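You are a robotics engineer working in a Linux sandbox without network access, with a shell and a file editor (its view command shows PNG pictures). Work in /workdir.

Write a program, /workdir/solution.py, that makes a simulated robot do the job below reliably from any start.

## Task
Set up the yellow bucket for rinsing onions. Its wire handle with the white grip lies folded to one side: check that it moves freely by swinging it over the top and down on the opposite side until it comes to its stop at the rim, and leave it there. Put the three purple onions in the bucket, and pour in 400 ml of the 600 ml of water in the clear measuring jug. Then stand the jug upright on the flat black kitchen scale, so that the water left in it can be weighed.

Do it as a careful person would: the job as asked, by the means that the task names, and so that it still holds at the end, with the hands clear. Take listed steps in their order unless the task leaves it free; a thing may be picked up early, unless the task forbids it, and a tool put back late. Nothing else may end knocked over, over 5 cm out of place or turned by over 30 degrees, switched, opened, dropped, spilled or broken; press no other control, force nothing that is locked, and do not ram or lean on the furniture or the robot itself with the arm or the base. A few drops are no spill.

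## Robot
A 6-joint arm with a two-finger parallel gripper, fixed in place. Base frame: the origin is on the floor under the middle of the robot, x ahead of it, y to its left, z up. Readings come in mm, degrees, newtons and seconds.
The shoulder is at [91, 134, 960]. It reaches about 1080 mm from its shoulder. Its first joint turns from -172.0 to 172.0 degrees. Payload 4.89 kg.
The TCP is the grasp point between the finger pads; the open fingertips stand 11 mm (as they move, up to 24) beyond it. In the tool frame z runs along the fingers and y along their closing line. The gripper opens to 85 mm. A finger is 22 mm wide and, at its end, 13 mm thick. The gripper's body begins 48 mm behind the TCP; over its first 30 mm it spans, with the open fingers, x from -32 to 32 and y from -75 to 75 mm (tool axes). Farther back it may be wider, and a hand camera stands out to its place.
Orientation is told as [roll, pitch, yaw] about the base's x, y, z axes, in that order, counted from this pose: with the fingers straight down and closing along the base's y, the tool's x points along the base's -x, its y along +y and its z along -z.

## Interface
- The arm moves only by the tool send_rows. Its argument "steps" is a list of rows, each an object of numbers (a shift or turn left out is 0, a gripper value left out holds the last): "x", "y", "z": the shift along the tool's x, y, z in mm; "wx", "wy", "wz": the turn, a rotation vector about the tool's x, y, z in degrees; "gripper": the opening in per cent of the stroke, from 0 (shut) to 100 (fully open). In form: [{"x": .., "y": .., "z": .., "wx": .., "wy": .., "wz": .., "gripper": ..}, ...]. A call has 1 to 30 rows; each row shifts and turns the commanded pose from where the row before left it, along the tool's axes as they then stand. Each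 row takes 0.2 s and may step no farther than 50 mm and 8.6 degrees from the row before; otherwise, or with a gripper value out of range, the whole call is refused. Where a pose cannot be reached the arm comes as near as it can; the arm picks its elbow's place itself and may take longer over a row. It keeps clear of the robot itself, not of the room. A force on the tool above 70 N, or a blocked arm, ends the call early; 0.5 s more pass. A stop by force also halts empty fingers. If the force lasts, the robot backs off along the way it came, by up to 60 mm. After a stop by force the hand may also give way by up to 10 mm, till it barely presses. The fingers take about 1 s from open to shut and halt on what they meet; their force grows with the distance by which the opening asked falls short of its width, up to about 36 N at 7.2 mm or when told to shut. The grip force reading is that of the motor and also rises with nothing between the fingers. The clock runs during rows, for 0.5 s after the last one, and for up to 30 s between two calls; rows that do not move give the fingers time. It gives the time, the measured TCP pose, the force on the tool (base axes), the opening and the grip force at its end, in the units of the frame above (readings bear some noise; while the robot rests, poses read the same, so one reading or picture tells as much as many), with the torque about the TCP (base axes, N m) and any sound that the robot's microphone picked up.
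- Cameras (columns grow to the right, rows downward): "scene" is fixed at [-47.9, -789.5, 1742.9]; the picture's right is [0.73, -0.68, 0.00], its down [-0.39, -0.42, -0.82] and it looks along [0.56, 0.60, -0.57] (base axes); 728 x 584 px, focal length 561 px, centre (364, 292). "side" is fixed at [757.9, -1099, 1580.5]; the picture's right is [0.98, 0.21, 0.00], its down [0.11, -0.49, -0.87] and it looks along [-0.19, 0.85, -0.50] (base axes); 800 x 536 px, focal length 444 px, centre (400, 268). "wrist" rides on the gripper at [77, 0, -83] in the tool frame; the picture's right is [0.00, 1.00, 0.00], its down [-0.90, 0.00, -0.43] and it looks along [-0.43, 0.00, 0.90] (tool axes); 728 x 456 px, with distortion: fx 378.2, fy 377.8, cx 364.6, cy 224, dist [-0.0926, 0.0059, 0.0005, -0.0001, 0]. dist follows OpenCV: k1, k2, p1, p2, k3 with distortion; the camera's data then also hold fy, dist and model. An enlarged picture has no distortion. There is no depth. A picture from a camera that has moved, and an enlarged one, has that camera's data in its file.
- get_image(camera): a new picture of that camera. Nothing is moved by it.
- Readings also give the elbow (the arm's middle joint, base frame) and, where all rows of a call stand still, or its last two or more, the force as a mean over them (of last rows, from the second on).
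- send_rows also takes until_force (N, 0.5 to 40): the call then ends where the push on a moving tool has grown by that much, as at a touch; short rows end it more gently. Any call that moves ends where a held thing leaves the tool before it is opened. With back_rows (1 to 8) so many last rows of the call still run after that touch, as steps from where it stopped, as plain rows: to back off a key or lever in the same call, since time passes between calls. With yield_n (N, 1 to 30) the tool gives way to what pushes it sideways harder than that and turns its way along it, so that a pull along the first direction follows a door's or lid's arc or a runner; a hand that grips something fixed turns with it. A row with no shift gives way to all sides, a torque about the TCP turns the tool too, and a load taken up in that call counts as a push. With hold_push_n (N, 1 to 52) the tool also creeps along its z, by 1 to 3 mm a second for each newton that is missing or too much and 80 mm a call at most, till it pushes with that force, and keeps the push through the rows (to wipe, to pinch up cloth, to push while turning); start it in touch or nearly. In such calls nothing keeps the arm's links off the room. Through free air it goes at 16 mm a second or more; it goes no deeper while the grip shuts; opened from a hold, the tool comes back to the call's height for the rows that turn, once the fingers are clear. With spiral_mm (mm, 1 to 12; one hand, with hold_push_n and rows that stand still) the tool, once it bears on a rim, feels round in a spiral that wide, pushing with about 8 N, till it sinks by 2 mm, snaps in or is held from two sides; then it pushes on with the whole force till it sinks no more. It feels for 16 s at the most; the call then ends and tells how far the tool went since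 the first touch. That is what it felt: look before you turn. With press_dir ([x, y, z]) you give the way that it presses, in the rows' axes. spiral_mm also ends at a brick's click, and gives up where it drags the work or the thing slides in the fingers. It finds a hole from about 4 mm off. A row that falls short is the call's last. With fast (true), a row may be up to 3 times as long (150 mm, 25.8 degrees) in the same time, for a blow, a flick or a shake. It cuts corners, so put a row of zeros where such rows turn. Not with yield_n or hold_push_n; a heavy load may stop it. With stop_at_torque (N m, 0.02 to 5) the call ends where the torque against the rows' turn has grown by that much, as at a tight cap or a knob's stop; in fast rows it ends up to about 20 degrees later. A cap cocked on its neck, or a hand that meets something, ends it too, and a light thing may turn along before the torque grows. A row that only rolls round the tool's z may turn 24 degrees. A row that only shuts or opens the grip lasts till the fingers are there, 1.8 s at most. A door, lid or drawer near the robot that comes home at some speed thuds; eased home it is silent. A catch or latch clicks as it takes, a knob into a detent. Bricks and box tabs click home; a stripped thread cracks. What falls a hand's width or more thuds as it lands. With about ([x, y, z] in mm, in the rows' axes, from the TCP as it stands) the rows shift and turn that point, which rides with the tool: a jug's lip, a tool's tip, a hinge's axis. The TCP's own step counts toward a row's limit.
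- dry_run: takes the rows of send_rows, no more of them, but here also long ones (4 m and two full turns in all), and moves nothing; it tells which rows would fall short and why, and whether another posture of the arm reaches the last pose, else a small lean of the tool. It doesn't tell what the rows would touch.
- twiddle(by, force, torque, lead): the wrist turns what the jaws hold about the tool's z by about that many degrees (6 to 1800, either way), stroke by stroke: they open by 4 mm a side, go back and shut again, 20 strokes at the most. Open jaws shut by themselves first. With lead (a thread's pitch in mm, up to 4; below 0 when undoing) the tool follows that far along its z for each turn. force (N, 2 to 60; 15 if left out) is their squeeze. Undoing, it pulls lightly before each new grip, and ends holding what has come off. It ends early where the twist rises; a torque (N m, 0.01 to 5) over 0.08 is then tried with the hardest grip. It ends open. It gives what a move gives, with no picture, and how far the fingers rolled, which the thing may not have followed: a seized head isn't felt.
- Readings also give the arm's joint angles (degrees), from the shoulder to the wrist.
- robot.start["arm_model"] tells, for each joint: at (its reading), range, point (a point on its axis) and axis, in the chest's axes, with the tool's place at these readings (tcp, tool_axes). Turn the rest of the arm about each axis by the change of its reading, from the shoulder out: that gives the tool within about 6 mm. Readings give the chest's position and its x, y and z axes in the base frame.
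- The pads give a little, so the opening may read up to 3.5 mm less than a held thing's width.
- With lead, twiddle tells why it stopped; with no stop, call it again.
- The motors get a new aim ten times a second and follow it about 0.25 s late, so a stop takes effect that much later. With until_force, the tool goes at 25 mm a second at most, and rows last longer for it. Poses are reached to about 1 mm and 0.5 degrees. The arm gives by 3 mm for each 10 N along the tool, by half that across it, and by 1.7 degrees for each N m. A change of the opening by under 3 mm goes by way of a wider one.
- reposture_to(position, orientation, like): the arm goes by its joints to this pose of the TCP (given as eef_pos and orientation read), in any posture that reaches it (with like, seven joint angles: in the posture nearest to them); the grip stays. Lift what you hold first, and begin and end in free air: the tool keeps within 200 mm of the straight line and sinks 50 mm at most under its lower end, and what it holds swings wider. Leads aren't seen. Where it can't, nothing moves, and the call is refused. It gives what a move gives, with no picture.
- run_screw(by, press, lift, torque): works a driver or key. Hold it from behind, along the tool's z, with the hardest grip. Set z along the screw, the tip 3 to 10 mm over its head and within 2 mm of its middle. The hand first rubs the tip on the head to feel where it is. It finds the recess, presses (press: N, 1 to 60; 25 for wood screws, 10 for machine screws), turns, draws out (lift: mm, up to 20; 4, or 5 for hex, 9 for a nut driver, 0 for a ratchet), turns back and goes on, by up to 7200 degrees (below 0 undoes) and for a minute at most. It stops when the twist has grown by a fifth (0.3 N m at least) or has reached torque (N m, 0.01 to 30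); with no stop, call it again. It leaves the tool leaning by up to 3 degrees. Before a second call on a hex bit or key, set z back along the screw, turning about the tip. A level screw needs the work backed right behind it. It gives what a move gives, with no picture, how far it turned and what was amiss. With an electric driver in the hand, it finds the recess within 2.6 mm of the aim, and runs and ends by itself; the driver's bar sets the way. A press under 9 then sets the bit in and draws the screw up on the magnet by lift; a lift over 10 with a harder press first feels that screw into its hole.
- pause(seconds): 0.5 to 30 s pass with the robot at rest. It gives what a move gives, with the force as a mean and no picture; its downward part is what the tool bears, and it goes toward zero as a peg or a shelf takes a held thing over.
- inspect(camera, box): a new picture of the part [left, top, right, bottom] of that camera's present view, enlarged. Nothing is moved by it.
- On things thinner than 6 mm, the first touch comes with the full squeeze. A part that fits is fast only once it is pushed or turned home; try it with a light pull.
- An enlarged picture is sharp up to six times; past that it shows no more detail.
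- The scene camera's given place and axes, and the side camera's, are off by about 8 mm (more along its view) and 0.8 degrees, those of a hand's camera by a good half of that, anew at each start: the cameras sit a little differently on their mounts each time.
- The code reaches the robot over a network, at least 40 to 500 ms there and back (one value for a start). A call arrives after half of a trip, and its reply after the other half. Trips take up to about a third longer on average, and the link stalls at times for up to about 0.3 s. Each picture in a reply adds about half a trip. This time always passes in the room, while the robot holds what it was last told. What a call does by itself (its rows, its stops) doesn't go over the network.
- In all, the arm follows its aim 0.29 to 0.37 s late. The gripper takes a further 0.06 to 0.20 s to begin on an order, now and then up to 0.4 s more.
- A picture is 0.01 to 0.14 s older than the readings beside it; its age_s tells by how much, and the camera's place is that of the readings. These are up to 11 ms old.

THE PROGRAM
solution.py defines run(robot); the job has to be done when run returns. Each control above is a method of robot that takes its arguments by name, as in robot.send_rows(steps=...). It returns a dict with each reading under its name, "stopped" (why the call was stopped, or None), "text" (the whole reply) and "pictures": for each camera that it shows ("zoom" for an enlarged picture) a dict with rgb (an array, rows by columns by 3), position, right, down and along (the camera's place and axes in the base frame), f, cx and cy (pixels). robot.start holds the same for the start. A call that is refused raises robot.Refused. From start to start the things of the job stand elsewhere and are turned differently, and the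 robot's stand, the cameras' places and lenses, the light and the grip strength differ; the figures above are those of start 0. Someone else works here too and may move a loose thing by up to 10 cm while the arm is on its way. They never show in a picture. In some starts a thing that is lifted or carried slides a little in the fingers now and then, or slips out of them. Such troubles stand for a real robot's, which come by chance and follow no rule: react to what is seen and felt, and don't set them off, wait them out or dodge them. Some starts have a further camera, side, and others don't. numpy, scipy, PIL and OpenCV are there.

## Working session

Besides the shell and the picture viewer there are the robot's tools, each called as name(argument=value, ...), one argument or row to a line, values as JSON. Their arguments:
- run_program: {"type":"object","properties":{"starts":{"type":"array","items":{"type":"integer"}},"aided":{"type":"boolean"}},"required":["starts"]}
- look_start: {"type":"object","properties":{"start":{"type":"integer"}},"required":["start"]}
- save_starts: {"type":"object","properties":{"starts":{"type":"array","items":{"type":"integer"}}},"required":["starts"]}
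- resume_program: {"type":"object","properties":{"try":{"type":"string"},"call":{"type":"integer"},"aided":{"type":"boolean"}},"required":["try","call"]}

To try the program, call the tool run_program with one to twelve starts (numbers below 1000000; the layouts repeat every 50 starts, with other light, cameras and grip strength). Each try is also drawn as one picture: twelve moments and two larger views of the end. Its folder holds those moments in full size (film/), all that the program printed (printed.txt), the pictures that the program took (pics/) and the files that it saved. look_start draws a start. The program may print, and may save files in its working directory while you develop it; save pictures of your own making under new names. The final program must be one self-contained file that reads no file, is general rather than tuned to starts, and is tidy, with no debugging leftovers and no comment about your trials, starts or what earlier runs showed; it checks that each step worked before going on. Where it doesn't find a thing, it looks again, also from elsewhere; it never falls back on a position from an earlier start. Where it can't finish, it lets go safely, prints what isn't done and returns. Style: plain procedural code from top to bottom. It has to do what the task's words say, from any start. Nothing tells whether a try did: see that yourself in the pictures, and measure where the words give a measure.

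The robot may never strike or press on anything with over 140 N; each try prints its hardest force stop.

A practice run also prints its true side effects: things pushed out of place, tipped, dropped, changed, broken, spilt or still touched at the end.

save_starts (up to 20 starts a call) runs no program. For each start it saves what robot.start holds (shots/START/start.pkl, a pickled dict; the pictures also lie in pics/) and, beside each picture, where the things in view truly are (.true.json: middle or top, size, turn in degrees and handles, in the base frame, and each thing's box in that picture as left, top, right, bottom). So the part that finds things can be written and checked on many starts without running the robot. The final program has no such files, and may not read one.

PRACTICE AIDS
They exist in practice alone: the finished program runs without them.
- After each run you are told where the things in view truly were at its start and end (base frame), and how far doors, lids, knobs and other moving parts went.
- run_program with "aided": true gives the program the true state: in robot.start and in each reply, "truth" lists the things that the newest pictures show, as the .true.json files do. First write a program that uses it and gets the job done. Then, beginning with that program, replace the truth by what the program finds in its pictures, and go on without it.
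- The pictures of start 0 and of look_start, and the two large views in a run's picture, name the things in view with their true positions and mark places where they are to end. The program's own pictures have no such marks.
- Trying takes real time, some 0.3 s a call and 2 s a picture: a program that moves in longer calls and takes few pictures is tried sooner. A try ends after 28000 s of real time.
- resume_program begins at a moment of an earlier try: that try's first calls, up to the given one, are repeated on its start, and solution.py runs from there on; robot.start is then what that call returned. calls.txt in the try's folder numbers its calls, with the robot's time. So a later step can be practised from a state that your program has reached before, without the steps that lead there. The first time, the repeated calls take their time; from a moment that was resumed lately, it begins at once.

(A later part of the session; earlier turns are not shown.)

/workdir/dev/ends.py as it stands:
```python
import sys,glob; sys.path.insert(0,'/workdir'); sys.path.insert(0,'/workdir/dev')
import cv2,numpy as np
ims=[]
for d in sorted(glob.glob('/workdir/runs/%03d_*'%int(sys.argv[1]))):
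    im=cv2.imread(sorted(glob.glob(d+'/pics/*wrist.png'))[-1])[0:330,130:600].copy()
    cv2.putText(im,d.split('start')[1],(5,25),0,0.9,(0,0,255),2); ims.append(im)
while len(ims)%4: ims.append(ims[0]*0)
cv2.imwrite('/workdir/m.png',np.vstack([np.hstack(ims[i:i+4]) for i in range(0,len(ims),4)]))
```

View /workdir/m.png

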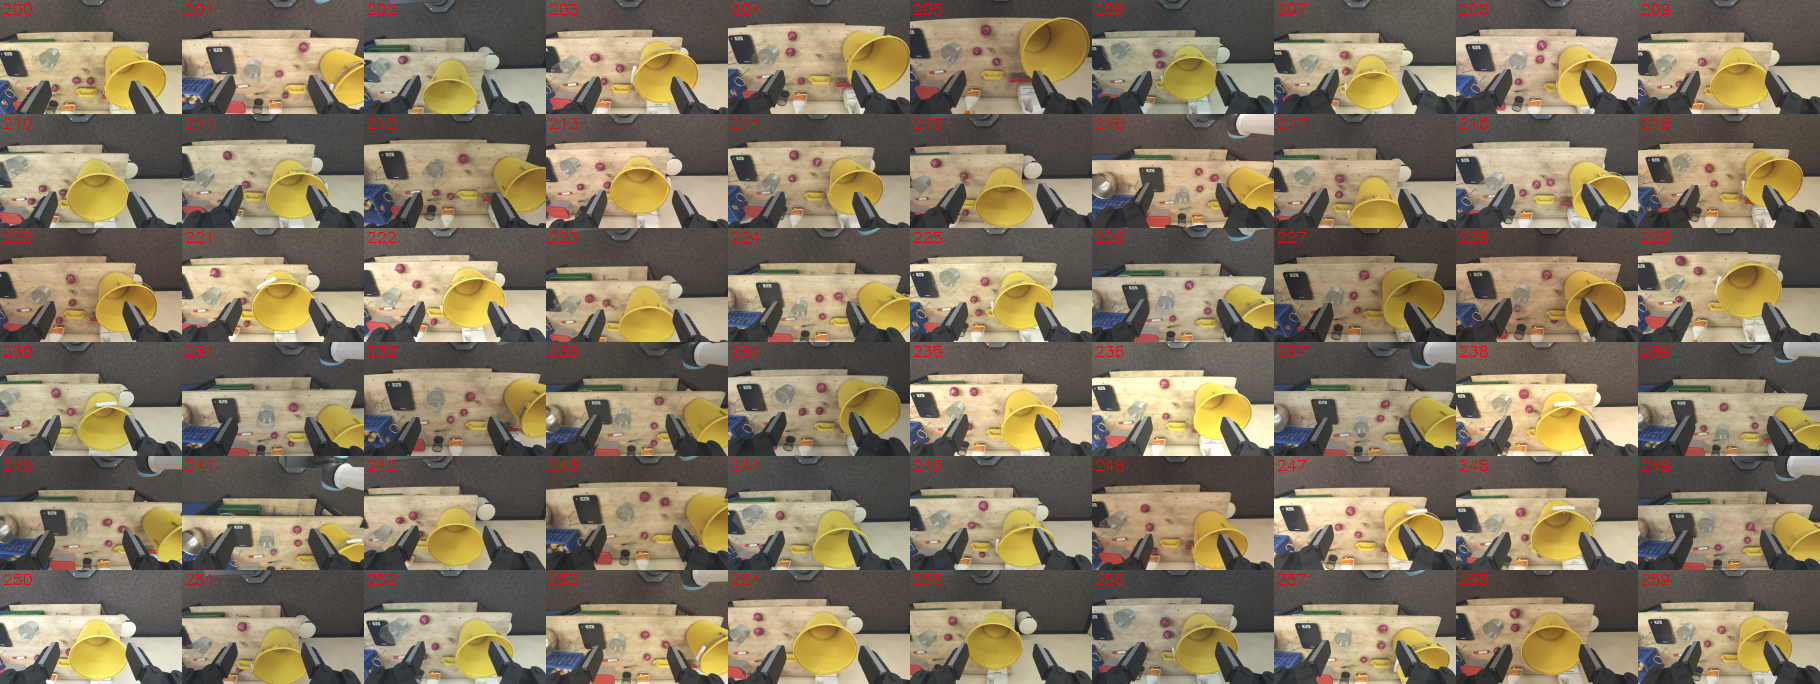

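run_program(
  starts=[112,236,246,202,213,227,222,238,226,241,244,231],
)

```text
start 112: the program ran to its end; ended at 543 s after 187 calls; force stops 0; side effects: none; picture: runs/037_start112/film.png
truly, at the start (base frame, mm): bucket handle middle [700.0, 329.0, 1138.0], turned to -93.0 degrees (shut 93.0, open -93.0); red onion middle [488.0, -59.0, 932.0], turned -180.0 degrees; bucket middle [582.0, 268.0, 1032.0], turned -63.0 degrees; red onion middle [768.0, -261.0, 931.0], turned 163.0 degrees; red onion middle [803.0, -147.0, 926.0], turned 162.0 degrees; measuring jug middle [558.0, -240.0, 972.0], turned -11.0 degrees; kitchen scale pan top [562.0, -550.0, 918.0], turned -90.0 degrees
truly, at the end (base frame, mm): bucket handle middle [457.0, 210.0, 1138.0], turned to 93.0 degrees (shut 93.0, open -93.0); red onion middle [599.0, 271.0, 936.0], turned -145.0 degrees; bucket middle [576.0, 269.0, 1032.0], turned -64.0 degrees; red onion middle [602.0, 343.0, 931.0], turned 161.0 degrees; red onion middle [512.0, 291.0, 930.0], turned -105.0 degrees; measuring jug middle [551.0, -536.0, 990.0], turned 134.0 degrees; kitchen scale pan top [562.0, -550.0, 918.0], turned -90.0 degrees; large sizing ring middle [760.0, -614.0, 949.0], turned 0.0 degrees; kitchen scale middle [544.0, -550.0, 909.0], turned -90.0 degrees; small sizing ring middle [605.0, -709.0, 936.0], turned 0.0 degrees; kitchen scale tare button middle [458.0, -605.0, 919.0], slid to -0.0 (shut 0.0, open 2.0); marker pen middle [774.0, -450.0, 909.0], turned -82.0 degrees; lid middle [924.0, -520.0, 996.0], turned -90.0 degrees; onion middle [766.0, -774.0, 941.0], turned 0.0 degrees; onion middle [832.0, -730.0, 944.0], turned 0.0 degrees; sample box middle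 [924.0, -520.0, 949.0], turned -90.0 degrees
truly, parts that move: bucket handle turns from 93 (shut) to -93 (open) degrees: -93 at the start, -93 to 93 on the way, 93 at the end; spray bottle trigger turns from 0 (shut) to 20 (open) degrees: -0 at the start, -0 to -0 on the way, -0 at the end; kitchen scale tare button slides from 0 (shut) to 2 (open) mm: -0 at the start, -0 to -0 on the way, -0 at the end; left packing bench drawer slides from 0 (shut) to 415 (open) mm: 0 at the start, 0 to 0 on the way, 0 at the end; right packing bench drawer slides from 0 (shut) to 415 (open) mm: 0 at the start, 0 to 0 on the way, 0 at the end
The job is done; 393 ml were poured.

start 236: the program ran to its end; ended at 467 s after 169 calls; force stops 0; side effects: none; picture: runs/037_start236/film.png
truly, at the start (base frame, mm): bucket handle middle [703.0, 330.0, 1138.0], turned to -93.0 degrees (shut 93.0, open -93.0); red onion middle [480.0, -31.0, 932.0], turned -62.0 degrees; bucket middle [580.0, 280.0, 1032.0], turned -68.0 degrees; red onion middle [738.0, -42.0, 931.0], turned -169.0 degrees; red onion middle [808.0, -256.0, 926.0], turned -111.0 degrees; measuring jug middle [659.0, -230.0, 972.0], turned 123.0 degrees; kitchen scale pan top [612.0, -500.0, 918.0], turned -90.0 degrees
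truly, at the end (base frame, mm): bucket handle middle [452.0, 234.0, 1138.0], turned to 93.0 degrees (shut 93.0, open -93.0); red onion middle [573.0, 289.0, 936.0], turned -33.0 degrees; bucket middle [575.0, 282.0, 1032.0], turned -69.0 degrees; red onion middle [638.0, 331.0, 931.0], turned -4.0 degrees; red onion middle [513.0, 274.0, 931.0], turned -20.0 degrees; measuring jug middle [604.0, -483.0, 990.0], turned 135.0 degrees; kitchen scale pan top [612.0, -500.0, 918.0], turned -90.0 degrees; large sizing ring middle [810.0, -564.0, 949.0], turned 0.0 degrees; kitchen scale middle [594.0, -500.0, 909.0], turned -90.0 degrees; small sizing ring middle [655.0, -659.0, 936.0], turned 0.0 degrees; kitchen scale tare button middle [508.0, -555.0, 919.0], slid to -0.0 (shut 0.0, open 2.0); marker pen middle [824.0, -400.0, 909.0], turned -82.0 degrees; lid middle [974.0, -470.0, 996.0], turned -90.0 degrees; onion middle [816.0, -724.0, 941.0], turned 0.0 degrees; onion middle [882.0, -680.0, 944.0], turned 0.0 degrees; sample box middle [974.0, -470.0, 949.0], turned -90.0 degrees
truly, parts that move: bucket handle turns from 93 (shut) to -93 (open) degrees: -93 at the start, -93 to 93 on the way, 93 at the end; kitchen scale tare button slides from 0 (shut) to 2 (open) mm: -0 at the start, -0 to -0 on the way, -0 at the end; spray bottle trigger turns from 0 (shut) to 20 (open) degrees: -0 at the start, -0 to -0 on the way, -0 at the end; left packing bench drawer slides from 0 (shut) to 415 (open) mm: 0 at the start, 0 to 0 on the way, 0 at the end; right packing bench drawer slides from 0 (shut) to 415 (open) mm: 0 at the start, 0 to 0 on the way, 0 at the end
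The job is done; 403 ml were poured.

start 246: the program ran to its end; ended at 536 s after 168 calls; force stops 0; side effects: none; picture: runs/037_start246/film.png
truly, at the start (base frame, mm): bucket handle middle [802.0, 273.0, 1138.0], turned to -93.0 degrees (shut 93.0, open -93.0); red onion middle [685.0, -155.0, 932.0], turned -119.0 degrees; bucket middle [669.0, 274.0, 1032.0], turned -90.0 degrees; red onion middle [537.0, -163.0, 931.0], turned -74.0 degrees; red onion middle [928.0, -164.0, 926.0], turned -13.0 degrees; measuring jug middle [632.0, -375.0, 972.0], turned -11.0 degrees; kitchen scale pan top [612.0, -550.0, 918.0], turned -90.0 degrees
truly, at the end (base frame, mm): bucket handle middle [537.0, 278.0, 1138.0], turned to 93.0 degrees (shut 93.0, open -93.0); red onion middle [713.0, 319.0, 936.0], turned -175.0 degrees; bucket middle [669.0, 277.0, 1032.0], turned -90.0 degrees; red onion middle [680.0, 264.0, 934.0], turned -29.0 degrees; red onion middle [727.0, 239.0, 932.0], turned 112.0 degrees; measuring jug middle [601.0, -535.0, 990.0], turned 137.0 degrees; kitchen scale pan top [612.0, -550.0, 918.0], turned -90.0 degrees; kitchen scale middle [594.0, -550.0, 909.0], turned -90.0 degrees; large sizing ring middle [810.0, -614.0, 949.0], turned 0.0 degrees; small sizing ring middle [655.0, -709.0, 936.0], turned 0.0 degrees; kitchen scale tare button middle [508.0, -605.0, 919.0], slid to -0.0 (shut 0.0, open 2.0); marker pen middle [824.0, -450.0, 909.0], turned -82.0 degrees; lid middle [974.0, -520.0, 996.0], turned -90.0 degrees; onion middle [816.0, -774.0, 941.0], turned 0.0 degrees; onion middle [882.0, -730.0, 944.0], turned 0.0 degrees; sample box middle [974.0, -520.0, 949.0], turned -90.0 degrees
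truly, parts that move: bucket handle turns from 93 (shut) to -93 (open) degrees: -93 at the start, -93 to 93 on the way, 93 at the end; spray bottle trigger turns from 0 (shut) to 20 (open) degrees: -0 at the start, -0 to -0 on the way, -0 at the end; kitchen scale tare button slides from 0 (shut) to 2 (open) mm: -0 at the start, -0 to -0 on the way, -0 at the end; left packing bench drawer slides from 0 (shut) to 415 (open) mm: 0 at the start, 0 to 0 on the way, 0 at the end; right packing bench drawer slides from 0 (shut) to 415 (open) mm: 0 at the start, 0 to 0 on the way, 0 at the end
The job is done; 397 ml were poured.

start 202: the program ran to its end; ended at 533 s after 177 calls; force stops 0; side effects: none; picture: runs/037_start202/film.png
truly, at the start (base frame, mm): bucket handle middle [758.0, 147.0, 1138.0], turned to -93.0 degrees (shut 93.0, open -93.0); red onion middle [529.0, -136.0, 932.0], turned 55.0 degrees; bucket middle [638.0, 203.0, 1032.0], turned -115.0 degrees; red onion middle [745.0, -86.0, 931.0], turned -36.0 degrees; red onion middle [845.0, -186.0, 926.0], turned 162.0 degrees; measuring jug middle [571.0, -300.0, 972.0], turned 99.0 degrees; kitchen scale pan top [662.0, -500.0, 918.0], turned -90.0 degrees
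truly, at the end (base frame, mm): bucket handle middle [517.0, 263.0, 1138.0], turned to 93.0 degrees (shut 93.0, open -93.0); red onion middle [641.0, 201.0, 936.0], turned 91.0 degrees; bucket middle [637.0, 207.0, 1032.0], turned -115.0 degrees; red onion middle [566.0, 196.0, 933.0], turned -76.0 degrees; red onion middle [700.0, 243.0, 932.0], turned -31.0 degrees; measuring jug middle [650.0, -489.0, 990.0], turned 137.0 degrees; kitchen scale pan top [662.0, -500.0, 918.0], turned -90.0 degrees; kitchen scale middle [644.0, -500.0, 909.0], turned -90.0 degrees; large sizing ring middle [860.0, -564.0, 949.0], turned 0.0 degrees; small sizing ring middle [705.0, -659.0, 936.0], turned 0.0 degrees; kitchen scale tare button middle [558.0, -555.0, 919.0], slid to -0.0 (shut 0.0, open 2.0); marker pen middle [874.0, -400.0, 909.0], turned -82.0 degrees; lid middle [1024.0, -470.0, 996.0], turned -90.0 degrees; onion middle [866.0, -724.0, 941.0], turned 0.0 degrees; onion middle [932.0, -680.0, 944.0], turned 0.0 degrees; sample box middle [1024.0, -470.0, 949.0], turned -90.0 degrees
truly, parts that move: bucket handle turns from 93 (shut) to -93 (open) degrees: -93 at the start, -93 to 93 on the way, 93 at the end; kitchen scale tare button slides from 0 (shut) to 2 (open) mm: -0 at the start, -0 to -0 on the way, -0 at the end; spray bottle trigger turns from 0 (shut) to 20 (open) degrees: -0 at the start, -0 to -0 on the way, -0 at the end; left packing bench drawer slides from 0 (shut) to 415 (open) mm: 0 at the start, 0 to 0 on the way, 0 at the end
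The job is done; 396 ml were poured.

start 213: the program ran to its end; ended at 483 s after 167 calls; force stops 0; side effects: none; picture: runs/037_start213/film.png
truly, at the start (base frame, mm): bucket handle middle [519.0, 331.0, 1138.0], turned to -93.0 degrees (shut 93.0, open -93.0); red onion middle [512.0, -66.0, 932.0], turned -36.0 degrees; bucket middle [550.0, 202.0, 1032.0], turned 14.0 degrees; red onion middle [667.0, -38.0, 931.0], turned -86.0 degrees; red onion middle [688.0, -262.0, 926.0], turned -120.0 degrees; measuring jug middle [507.0, -260.0, 972.0], turned 32.0 degrees; kitchen scale pan top [562.0, -550.0, 918.0], turned -90.0 degrees
truly, at the end (base frame, mm): bucket handle middle [584.0, 71.0, 1138.0], turned to 93.0 degrees (shut 93.0, open -93.0); red onion middle [510.0, 210.0, 936.0], turned -13.0 degrees; bucket middle [553.0, 200.0, 1032.0], turned 14.0 degrees; red onion middle [622.0, 226.0, 931.0], turned -42.0 degrees; red onion middle [513.0, 148.0, 931.0], turned -70.0 degrees; measuring jug middle [554.0, -537.0, 990.0], turned 138.0 degrees; kitchen scale pan top [562.0, -550.0, 918.0], turned -90.0 degrees; large sizing ring middle [760.0, -614.0, 949.0], turned 0.0 degrees; kitchen scale middle [544.0, -550.0, 909.0], turned -90.0 degrees; small sizing ring middle [605.0, -709.0, 936.0], turned 0.0 degrees; kitchen scale tare button middle [458.0, -605.0, 919.0], slid to -0.0 (shut 0.0, open 2.0); marker pen middle [774.0, -450.0, 909.0], turned -82.0 degrees; lid middle [924.0, -520.0, 996.0], turned -90.0 degrees; onion middle [766.0, -774.0, 941.0], turned 0.0 degrees; onion middle [832.0, -730.0, 944.0], turned 0.0 degrees; sample box middle [924.0, -520.0, 949.0], turned -90.0 degrees
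truly, parts that move: bucket handle turns from 93 (shut) to -93 (open) degrees: -93 at the start, -93 to 93 on the way, 93 at the end; spray bottle trigger turns from 0 (shut) to 20 (open) degrees: -0 at the start, -0 to -0 on the way, -0 at the end; kitchen scale tare button slides from 0 (shut) to 2 (open) mm: -0 at the start, -0 to -0 on the way, -0 at the end; left packing bench drawer slides from 0 (shut) to 415 (open) mm: 0 at the start, 0 to 0 on the way, 0 at the end
The job is done; 397 ml were poured.

start 227: the program ran to its end; ended at 449 s after 160 calls; force stops 0; side effects: none; picture: runs/037_start227/film.png
truly, at the start (base frame, mm): bucket handle middle [710.0, 126.0, 1138.0], turned to -93.0 degrees (shut 93.0, open -93.0); red onion middle [509.0, -86.0, 932.0], turned -48.0 degrees; bucket middle [578.0, 135.0, 1032.0], turned -94.0 degrees; red onion middle [662.0, -160.0, 931.0], turned 13.0 degrees; red onion middle [798.0, -140.0, 926.0], turned 1.0 degrees; measuring jug middle [661.0, -278.0, 972.0], turned -1.0 degrees; kitchen scale pan top [612.0, -550.0, 918.0], turned -90.0 degrees
truly, at the end (base frame, mm): bucket handle middle [445.0, 144.0, 1138.0], turned to 93.0 degrees (shut 93.0, open -93.0); red onion middle [593.0, 125.0, 936.0], turned -19.0 degrees; bucket middle [577.0, 136.0, 1032.0], turned -94.0 degrees; red onion middle [527.0, 117.0, 935.0], turned 23.0 degrees; red onion middle [564.0, 73.0, 932.0], turned 30.0 degrees; measuring jug middle [600.0, -537.0, 990.0], turned 143.0 degrees; kitchen scale pan top [612.0, -550.0, 918.0], turned -90.0 degrees; kitchen scale middle [594.0, -550.0, 909.0], turned -90.0 degrees; large sizing ring middle [810.0, -614.0, 949.0], turned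 0.0 degrees; small sizing ring middle [655.0, -709.0, 936.0], turned 0.0 degrees; kitchen scale tare button middle [508.0, -605.0, 919.0], slid to -0.0 (shut 0.0, open 2.0); marker pen middle [824.0, -450.0, 909.0], turned -82.0 degrees; lid middle [974.0, -520.0, 996.0], turned -90.0 degrees; onion middle [816.0, -774.0, 941.0], turned 0.0 degrees; onion middle [882.0, -730.0, 944.0], turned 0.0 degrees; sample box middle [974.0, -520.0, 949.0], turned -90.0 degrees
truly, parts that move: bucket handle turns from 93 (shut) to -93 (open) degrees: -93 at the start, -93 to 93 on the way, 93 at the end; spray bottle trigger turns from 0 (shut) to 20 (open) degrees: -0 at the start, -0 to -0 on the way, -0 at the end; kitchen scale tare button slides from 0 (shut) to 2 (open) mm: -0 at the start, -0 to -0 on the way, -0 at the end; left packing bench drawer slides from 0 (shut) to 415 (open) mm: 0 at the start, 0 to 0 on the way, 0 at the end; right packing bench drawer slides from 0 (shut) to 415 (open) mm: 0 at the start, 0 to 0 on the way, 0 at the end
The job is done; 402 ml were poured.

start 222: the program ran to its end; ended at 517 s after 168 calls; force stops 0; side effects: none; picture: runs/037_start222/film.png
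truly, at the start (base frame, mm): bucket handle middle [583.0, 136.0, 1138.0], turned to -93.0 degrees (shut 93.0, open -93.0); red onion middle [428.0, -173.0, 932.0], turned -121.0 degrees; bucket middle [535.0, 260.0, 1032.0], turned -159.0 degrees; red onion middle [542.0, -85.0, 931.0], turned -89.0 degrees; red onion middle [895.0, -4.0, 926.0], turned 84.0 degrees; measuring jug middle [632.0, -287.0, 972.0], turned -67.0 degrees; kitchen scale pan top [562.0, -500.0, 918.0], turned -90.0 degrees
truly, at the end (base frame, mm): bucket handle middle [492.0, 388.0, 1138.0], turned to 93.0 degrees (shut 93.0, open -93.0); red onion middle [501.0, 238.0, 936.0], turned -106.0 degrees; bucket middle [538.0, 263.0, 1032.0], turned -160.0 degrees; red onion middle [607.0, 234.0, 926.0], turned -123.0 degrees; red onion middle [591.0, 316.0, 928.0], turned -148.0 degrees; measuring jug middle [550.0, -484.0, 990.0], turned 137.0 degrees; kitchen scale pan top [562.0, -500.0, 918.0], turned -90.0 degrees; large sizing ring middle [760.0, -564.0, 949.0], turned 0.0 degrees; kitchen scale middle [544.0, -500.0, 909.0], turned -90.0 degrees; small sizing ring middle [605.0, -659.0, 936.0], turned 0.0 degrees; kitchen scale tare button middle [458.0, -555.0, 919.0], slid to -0.0 (shut 0.0, open 2.0); marker pen middle [774.0, -400.0, 909.0], turned -82.0 degrees; lid middle [924.0, -470.0, 996.0], turned -90.0 degrees; onion middle [766.0, -724.0, 941.0], turned 0.0 degrees; onion middle [832.0, -680.0, 944.0], turned 0.0 degrees; sample box middle [924.0, -470.0, 949.0], turned -90.0 degrees
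truly, parts that move: bucket handle turns from 93 (shut) to -93 (open) degrees: -93 at the start, -93 to 93 on the way, 93 at the end; kitchen scale tare button slides from 0 (shut) to 2 (open) mm: -0 at the start, -0 to -0 on the way, -0 at the end; spray bottle trigger turns from 0 (shut) to 20 (open) degrees: -0 at the start, -0 to -0 on the way, -0 at the end; left packing bench drawer slides from 0 (shut) to 415 (open) mm: 0 at the start, 0 to 0 on the way, 0 at the end; right packing bench drawer slides from 0 (shut) to 415 (open) mm: 0 at the start, 0 to 0 on the way, 0 at the end
The job is done; 396 ml were poured.

start 238: the program ran to its end; ended at 516 s after 171 calls; force stops 0; side effects: none; picture: runs/037_start238/film.png
truly, at the start (base frame, mm): bucket handle middle [512.0, 139.0, 1138.0], turned to -93.0 degrees (shut 93.0, open -93.0); red onion middle [544.0, -85.0, 932.0], turned -178.0 degrees; bucket middle [644.0, 151.0, 1032.0], turned 95.0 degrees; red onion middle [662.0, -61.0, 931.0], turned 80.0 degrees; red onion middle [831.0, -323.0, 926.0], turned -38.0 degrees; measuring jug middle [586.0, -238.0, 972.0], turned -153.0 degrees; kitchen scale pan top [662.0, -550.0, 918.0], turned -90.0 degrees
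truly, at the end (base frame, mm): bucket handle middle [776.0, 168.0, 1138.0], turned to 93.0 degrees (shut 93.0, open -93.0); red onion middle [656.0, 166.0, 936.0], turned -170.0 degrees; bucket middle [644.0, 154.0, 1032.0], turned 96.0 degrees; red onion middle [594.0, 183.0, 933.0], turned 137.0 degrees; red onion middle [602.0, 118.0, 930.0], turned 20.0 degrees; measuring jug middle [650.0, -535.0, 990.0], turned 140.0 degrees; kitchen scale pan top [662.0, -550.0, 918.0], turned -90.0 degrees; kitchen scale middle [644.0, -550.0, 909.0], turned -90.0 degrees; large sizing ring middle [860.0, -614.0, 949.0], turned 0.0 degrees; small sizing ring middle [705.0, -709.0, 936.0], turned 0.0 degrees; kitchen scale tare button middle [558.0, -605.0, 919.0], slid to -0.0 (shut 0.0, open 2.0); marker pen middle [874.0, -450.0, 909.0], turned -82.0 degrees; lid middle [1024.0, -520.0, 996.0], turned -90.0 degrees; onion middle [866.0, -774.0, 941.0], turned 0.0 degrees; onion middle [932.0, -730.0, 944.0], turned 0.0 degrees; sample box middle [1024.0, -520.0, 949.0], turned -90.0 degrees
truly, parts that move: bucket handle turns from 93 (shut) to -93 (open) degrees: -93 at the start, -93 to 93 on the way, 93 at the end; kitchen scale tare button slides from 0 (shut) to 2 (open) mm: -0 at the start, -0 to -0 on the way, -0 at the end; spray bottle trigger turns from 0 (shut) to 20 (open) degrees: -0 at the start, -0 to -0 on the way, -0 at the end; left packing bench drawer slides from 0 (shut) to 415 (open) mm: 0 at the start, 0 to 0 on the way, 0 at the end; right packing bench drawer slides from 0 (shut) to 415 (open) mm: 0 at the start, 0 to 0 on the way, 0 at the end
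The job is done; 398 ml were poured.

start 226: the program ran to its end; ended at 511 s after 167 calls; force stops 0; side effects: none; picture: runs/037_start226/film.png
truly, at the start (base frame, mm): bucket handle middle [669.0, 83.0, 1138.0], turned to -93.0 degrees (shut 93.0, open -93.0); red onion middle [535.0, -162.0, 932.0], turned 61.0 degrees; bucket middle [650.0, 214.0, 1032.0], turned -172.0 degrees; red onion middle [761.0, -12.0, 931.0], turned -28.0 degrees; red onion middle [838.0, -287.0, 926.0], turned -34.0 degrees; measuring jug middle [652.0, -321.0, 972.0], turned -20.0 degrees; kitchen scale pan top [662.0, -550.0, 918.0], turned -90.0 degrees
truly, at the end (base frame, mm): bucket handle middle [634.0, 350.0, 1138.0], turned to 93.0 degrees (shut 93.0, open -93.0); red onion middle [657.0, 207.0, 936.0], turned 134.0 degrees; bucket middle [653.0, 218.0, 1032.0], turned -172.0 degrees; red onion middle [721.0, 196.0, 934.0], turned 8.0 degrees; red onion middle [671.0, 291.0, 928.0], turned -28.0 degrees; measuring jug middle [651.0, -536.0, 990.0], turned 138.0 degrees; kitchen scale pan top [662.0, -550.0, 918.0], turned -90.0 degrees; kitchen scale middle [644.0, -550.0, 909.0], turned -90.0 degrees; large sizing ring middle [860.0, -614.0, 949.0], turned 0.0 degrees; small sizing ring middle [705.0, -709.0, 936.0], turned 0.0 degrees; kitchen scale tare button middle [558.0, -605.0, 919.0], slid to -0.0 (shut 0.0, open 2.0); marker pen middle [874.0, -450.0, 909.0], turned -82.0 degrees; lid middle [1024.0, -520.0, 996.0], turned -90.0 degrees; onion middle [866.0, -774.0, 941.0], turned 0.0 degrees; onion middle [932.0, -730.0, 944.0], turned 0.0 degrees; sample box middle [1024.0, -520.0, 949.0], turned -90.0 degrees
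truly, parts that move: bucket handle turns from 93 (shut) to -93 (open) degrees: -93 at the start, -93 to 93 on the way, 93 at the end; kitchen scale tare button slides from 0 (shut) to 2 (open) mm: -0 at the start, -0 to -0 on the way, -0 at the end; spray bottle trigger turns from 0 (shut) to 20 (open) degrees: -0 at the start, -0 to -0 on the way, -0 at the end; left packing bench drawer slides from 0 (shut) to 415 (open) mm: 0 at the start, 0 to 0 on the way, 0 at the end
The job is done; 396 ml were poured.

start 241: the program ran to its end; ended at 491 s after 169 calls; force stops 0; side effects: none; picture: runs/037_start241/film.png
truly, at the start (base frame, mm): bucket handle middle [507.0, 115.0, 1138.0], turned to -93.0 degrees (shut 93.0, open -93.0); red onion middle [572.0, -129.0, 932.0], turned -55.0 degrees; bucket middle [639.0, 126.0, 1032.0], turned 95.0 degrees; red onion middle [702.0, -106.0, 931.0], turned -58.0 degrees; red onion middle [801.0, -295.0, 926.0], turned 12.0 degrees; measuring jug middle [647.0, -335.0, 972.0], turned 51.0 degrees; kitchen scale pan top [662.0, -550.0, 918.0], turned -90.0 degrees
truly, at the end (base frame, mm): bucket handle middle [774.0, 141.0, 1138.0], turned to 93.0 degrees (shut 93.0, open -93.0); red onion middle [640.0, 139.0, 936.0], turned -57.0 degrees; bucket middle [642.0, 128.0, 1032.0], turned 96.0 degrees; red onion middle [697.0, 181.0, 929.0], turned -29.0 degrees; red onion middle [633.0, 76.0, 930.0], turned -59.0 degrees; measuring jug middle [651.0, -535.0, 990.0], turned 134.0 degrees; kitchen scale pan top [662.0, -550.0, 918.0], turned -90.0 degrees; kitchen scale middle [644.0, -550.0, 909.0], turned -90.0 degrees; large sizing ring middle [860.0, -614.0, 949.0], turned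 0.0 degrees; small sizing ring middle [705.0, -709.0, 936.0], turned 0.0 degrees; kitchen scale tare button middle [558.0, -605.0, 919.0], slid to -0.0 (shut 0.0, open 2.0); marker pen middle [874.0, -450.0, 909.0], turned -82.0 degrees; lid middle [1024.0, -520.0, 996.0], turned -90.0 degrees; onion middle [866.0, -774.0, 941.0], turned 0.0 degrees; onion middle [932.0, -730.0, 944.0], turned 0.0 degrees; sample box middle [1024.0, -520.0, 949.0], turned -90.0 degrees
truly, parts that move: bucket handle turns from 93 (shut) to -93 (open) degrees: -93 at the start, -93 to 93 on the way, 93 at the end; kitchen scale tare button slides from 0 (shut) to 2 (open) mm: -0 at the start, -0 to -0 on the way, -0 at the end; spray bottle trigger turns from 0 (shut) to 20 (open) degrees: -0 at the start, -0 to -0 on the way, -0 at the end; left packing bench drawer slides from 0 (shut) to 415 (open) mm: 0 at the start, 0 to 0 on the way, 0 at the end; right packing bench drawer slides from 0 (shut) to 415 (open) mm: 0 at the start, 0 to 0 on the way, 0 at the end
The job is done; 408 ml were poured.

start 244: the program ran to its end; ended at 479 s after 161 calls; force stops 0; side effects: none; picture: runs/037_start244/film.png
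truly, at the start (base frame, mm): bucket handle middle [776.0, 297.0, 1138.0], turned to -93.0 degrees (shut 93.0, open -93.0); red onion middle [573.0, -120.0, 932.0], turned -125.0 degrees; bucket middle [651.0, 253.0, 1032.0], turned -71.0 degrees; red onion middle [780.0, -232.0, 931.0], turned -167.0 degrees; red onion middle [878.0, -334.0, 926.0], turned -7.0 degrees; measuring jug middle [548.0, -285.0, 972.0], turned 88.0 degrees; kitchen scale pan top [662.0, -550.0, 918.0], turned -90.0 degrees
truly, at the end (base frame, mm): bucket handle middle [525.0, 204.0, 1138.0], turned to 93.0 degrees (shut 93.0, open -93.0); red onion middle [645.0, 264.0, 936.0], turned -91.0 degrees; bucket middle [650.0, 249.0, 1032.0], turned -70.0 degrees; red onion middle [707.0, 207.0, 935.0], turned -9.0 degrees; red onion middle [721.0, 276.0, 930.0], turned 142.0 degrees; measuring jug middle [651.0, -537.0, 990.0], turned 136.0 degrees; kitchen scale pan top [662.0, -550.0, 918.0], turned -90.0 degrees; kitchen scale middle [644.0, -550.0, 909.0], turned -90.0 degrees; large sizing ring middle [860.0, -614.0, 949.0], turned 0.0 degrees; small sizing ring middle [705.0, -709.0, 936.0], turned 0.0 degrees; kitchen scale tare button middle [558.0, -605.0, 919.0], slid to -0.0 (shut 0.0, open 2.0); marker pen middle [874.0, -450.0, 909.0], turned -82.0 degrees; lid middle [1024.0, -520.0, 996.0], turned -90.0 degrees; onion middle [866.0, -774.0, 941.0], turned 0.0 degrees; onion middle [932.0, -730.0, 944.0], turned 0.0 degrees; sample box middle [1024.0, -520.0, 949.0], turned -90.0 degrees
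truly, parts that move: bucket handle turns from 93 (shut) to -93 (open) degrees: -93 at the start, -93 to 93 on the way, 93 at the end; kitchen scale tare button slides from 0 (shut) to 2 (open) mm: -0 at the start, -0 to -0 on the way, -0 at the end; spray bottle trigger turns from 0 (shut) to 20 (open) degrees: -0 at the start, -0 to -0 on the way, -0 at the end; left packing bench drawer slides from 0 (shut) to 415 (open) mm: 0 at the start, 0 to 0 on the way, 0 at the end; right packing bench drawer slides from 0 (shut) to 415 (open) mm: 0 at the start, 0 to 0 on the way, 0 at the end
The job is done; 392 ml were poured.

start 231: the program ran to its end; ended at 514 s after 176 calls; force stops 0; side effects: none; picture: runs/037_start231/film.png
truly, at the start (base frame, mm): bucket handle middle [786.0, 205.0, 1138.0], turned to -93.0 degrees (shut 93.0, open -93.0); red onion middle [554.0, -113.0, 932.0], turned 147.0 degrees; bucket middle [654.0, 195.0, 1032.0], turned -86.0 degrees; red onion middle [825.0, -246.0, 931.0], turned 8.0 degrees; red onion middle [931.0, -99.0, 926.0], turned -152.0 degrees; measuring jug middle [579.0, -301.0, 972.0], turned -171.0 degrees; kitchen scale pan top [612.0, -600.0, 918.0], turned -90.0 degrees
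truly, at the end (base frame, mm): bucket handle middle [520.0, 188.0, 1138.0], turned to 93.0 degrees (shut 93.0, open -93.0); red onion middle [662.0, 190.0, 936.0], turned 170.0 degrees; bucket middle [652.0, 198.0, 1032.0], turned -86.0 degrees; red onion middle [707.0, 248.0, 928.0], turned -121.0 degrees; red onion middle [608.0, 157.0, 930.0], turned -121.0 degrees; measuring jug middle [603.0, -584.0, 990.0], turned 132.0 degrees; kitchen scale pan top [612.0, -600.0, 918.0], turned -90.0 degrees; kitchen scale middle [594.0, -600.0, 909.0], turned -90.0 degrees; large sizing ring middle [810.0, -664.0, 949.0], turned 0.0 degrees; small sizing ring middle [655.0, -759.0, 936.0], turned 0.0 degrees; kitchen scale tare button middle [508.0, -655.0, 919.0], slid to -0.0 (shut 0.0, open 2.0); marker pen middle [824.0, -500.0, 909.0], turned -82.0 degrees; lid middle [974.0, -570.0, 996.0], turned -90.0 degrees; onion middle [816.0, -824.0, 941.0], turned 0.0 degrees; onion middle [882.0, -780.0, 944.0], turned 0.0 degrees; sample box middle [974.0, -570.0, 949.0], turned -90.0 degrees
truly, parts that move: bucket handle turns from 93 (shut) to -93 (open) degrees: -93 at the start, -93 to 93 on the way, 93 at the end; spray bottle trigger turns from 0 (shut) to 20 (open) degrees: -0 at the start, -0 to -0 on the way, -0 at the end; left packing bench drawer slides from 0 (shut) to 415 (open) mm: 0 at the start, 0 to 0 on the way, 0 at the end; kitchen scale tare button slides from 0 (shut) to 2 (open) mm: -0 at the start, -0 to -0 on the way, -0 at the end; right packing bench drawer slides from 0 (shut) to 415 (open) mm: 0 at the start, 0 to 0 on the way, 0 at the end
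The job is done; 398 ml were poured.
```

```bash
cd /workdir; cp solution.py dev/good_037.py; cp -r src dev/src_037; python3 dev/ends.py 37; cat > dev/odd.sh <<'E'
for d in /workdir/runs/$(printf %03d $1)_*; do echo "== ${d#*start} loads $(grep ' load ' $d/notes.txt | sed 's/.*-> //; s/\..*//' | tr '\n' ' ') maxwall $(grep SLOW $d/notes.txt | awk '{print $NF}' | sort -n | tail -1) last $(grep STOP $d/notes.txt | tail -1 | sed 's/.* at //')"; grep -E "\-> (False|None|\[None)|count_on" $d/notes.txt | grep -vE "survey|find_bucket|find_jug|take_jug|carry_jug|bucket -> 3" | sed 's/t= *[0-9.]* //; s/  (.*s)$//; s/^ *//' | tr '\n' ';'; echo; done
E
sh dev/odd.sh 37
```

```text
== 112 loads 742 765 558 407 372  maxwall 89s last [509.0, -490.0, 1032.2] gap 49.2
33 bucket_in_place -> False;33 carry_handle_over -> False;43 see_grip -> False;
== 202 loads 761 757 548 398 372 361  maxwall 91s last [602.2, -449.7, 1034.4] gap 48.8

== 213 loads 783 761 534 403 364  maxwall 108s last [513.5, -488.8, 1044.5] gap 48.2

== 222 loads 765 759 564 403 373 363  maxwall 92s last [505.4, -440.1, 1036.2] gap 48.6

== 226 loads 761 753 545 396 370 357  maxwall 143s last [604.4, -494.1, 1034.3] gap 48.9

== 227 loads 752 763 552 395 361  maxwall 133s last [558.9, -492.4, 1045.1] gap 47.5

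== 231 loads 765 761 547 397 372 363  maxwall 100s last [560.6, -538.1, 1034.0] gap 49.2

== 236 loads 761 765 562 422 362  maxwall 83s last [555.8, -442.8, 1036.6] gap 48.6

== 238 loads 769 757 507 401 371 359  maxwall 118s last [604.9, -493.7, 1037.6] gap 49.2

== 241 loads 747 759 544 403 371 351  maxwall 96s last [604.1, -494.5, 1038.5] gap 48.4

== 244 loads 764 760 560 401 368  maxwall 130s last [604.3, -495.1, 1035.0] gap 48.7
18 see_grip -> False;
== 246 loads 762 759 553 382 369 362  maxwall 122s last [557.2, -491.7, 1034.0] gap 49.2
```

View /workdir/m.png

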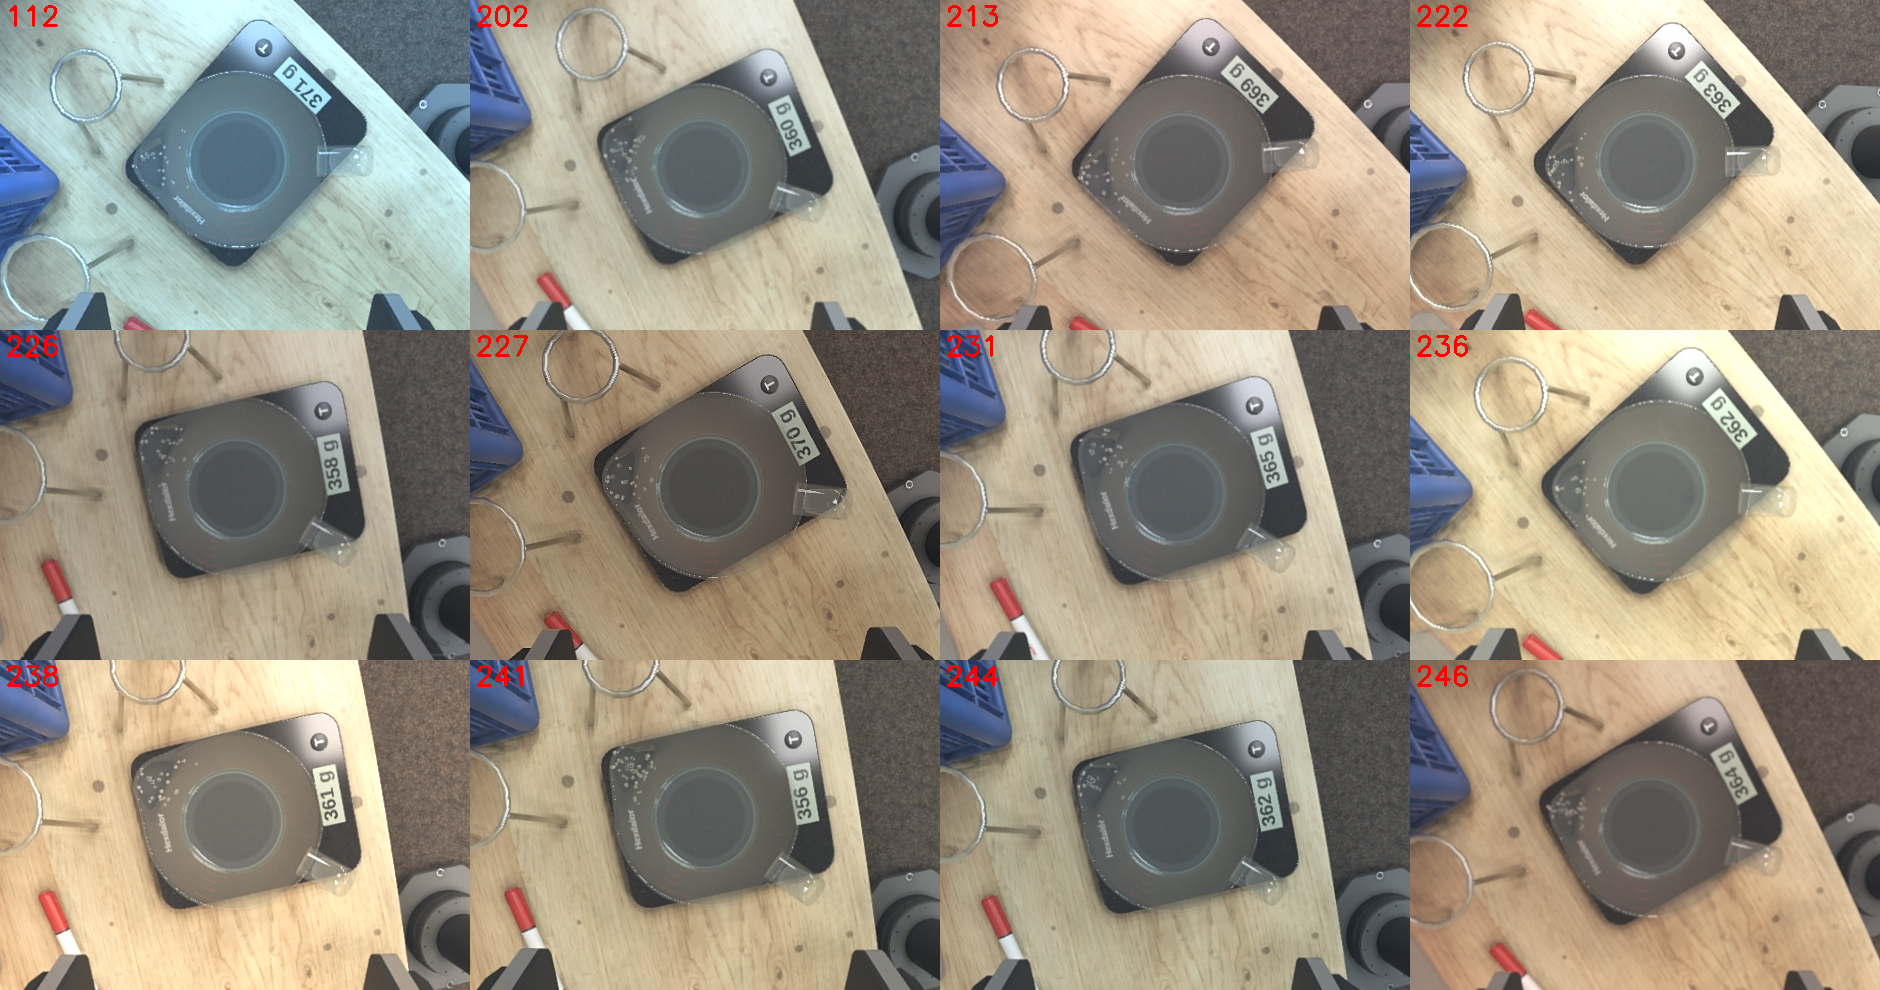

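```bash
cd /workdir && ls && cat build.sh && wc -l src/*.py solution.py && ls dev
```

```text
build.sh
dev
m.png
m0.png
m1.png
mont.py
pics
runs
shots
solution.py
src
start0
summ.py
summ2.py
cd /workdir; cat src/*.py > dev/sol.py; if [ "$1" = final ]; then cp dev/sol.py solution.py; else cat src/*.py dev/logwrap.py > solution.py; fi; python3 -m pyflakes dev/sol.py 2>/dev/null; python3 -c "import sys; sys.path.insert(0,'dev'); import sol"
    70 src/10_head.py
   295 src/20_arm.py
   109 src/30_camera.py
    87 src/35_bench.py
   303 src/40_things.py
   161 src/45_find.py
   112 src/50_steps.py
   106 src/60_steps.py
   234 src/70_jug.py
    37 src/90_run.py
  1553 solution.py
  3067 total
aided1.py
aided2.py
aided3.py
aided4.py
allow.npy
cal5.npy
calib_all.py
core0.py
dbg_b.py
dbg_c.py
dbg_col.py
dbg_h.py
dbg_jug.py
dbg_jug2.py
dbg_jug3.py
dbg_o.py
dbg_o2.py
dbg_s.py
e1.py
e2.py
e3.py
e4.py
e5.py
e6.py
ends.py
good_037.py
io_.py
kin.py
lib.py
logwrap.py
mkexp.py
mv.py
n.sh
odd.sh
overlay.py
plan_all.py
plan_jug.py
planswing.py
probe1.py
prof.py
rimfit.py
selfc.py
selfc2.py
selfc3.py
showlog.py
slice.py
sol.py
sol_old.py
src_037
t_b.py
t_held.py
t_on.py
t_wood.py
test_see.py
truthdata.py
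v.py
vis0.py
```

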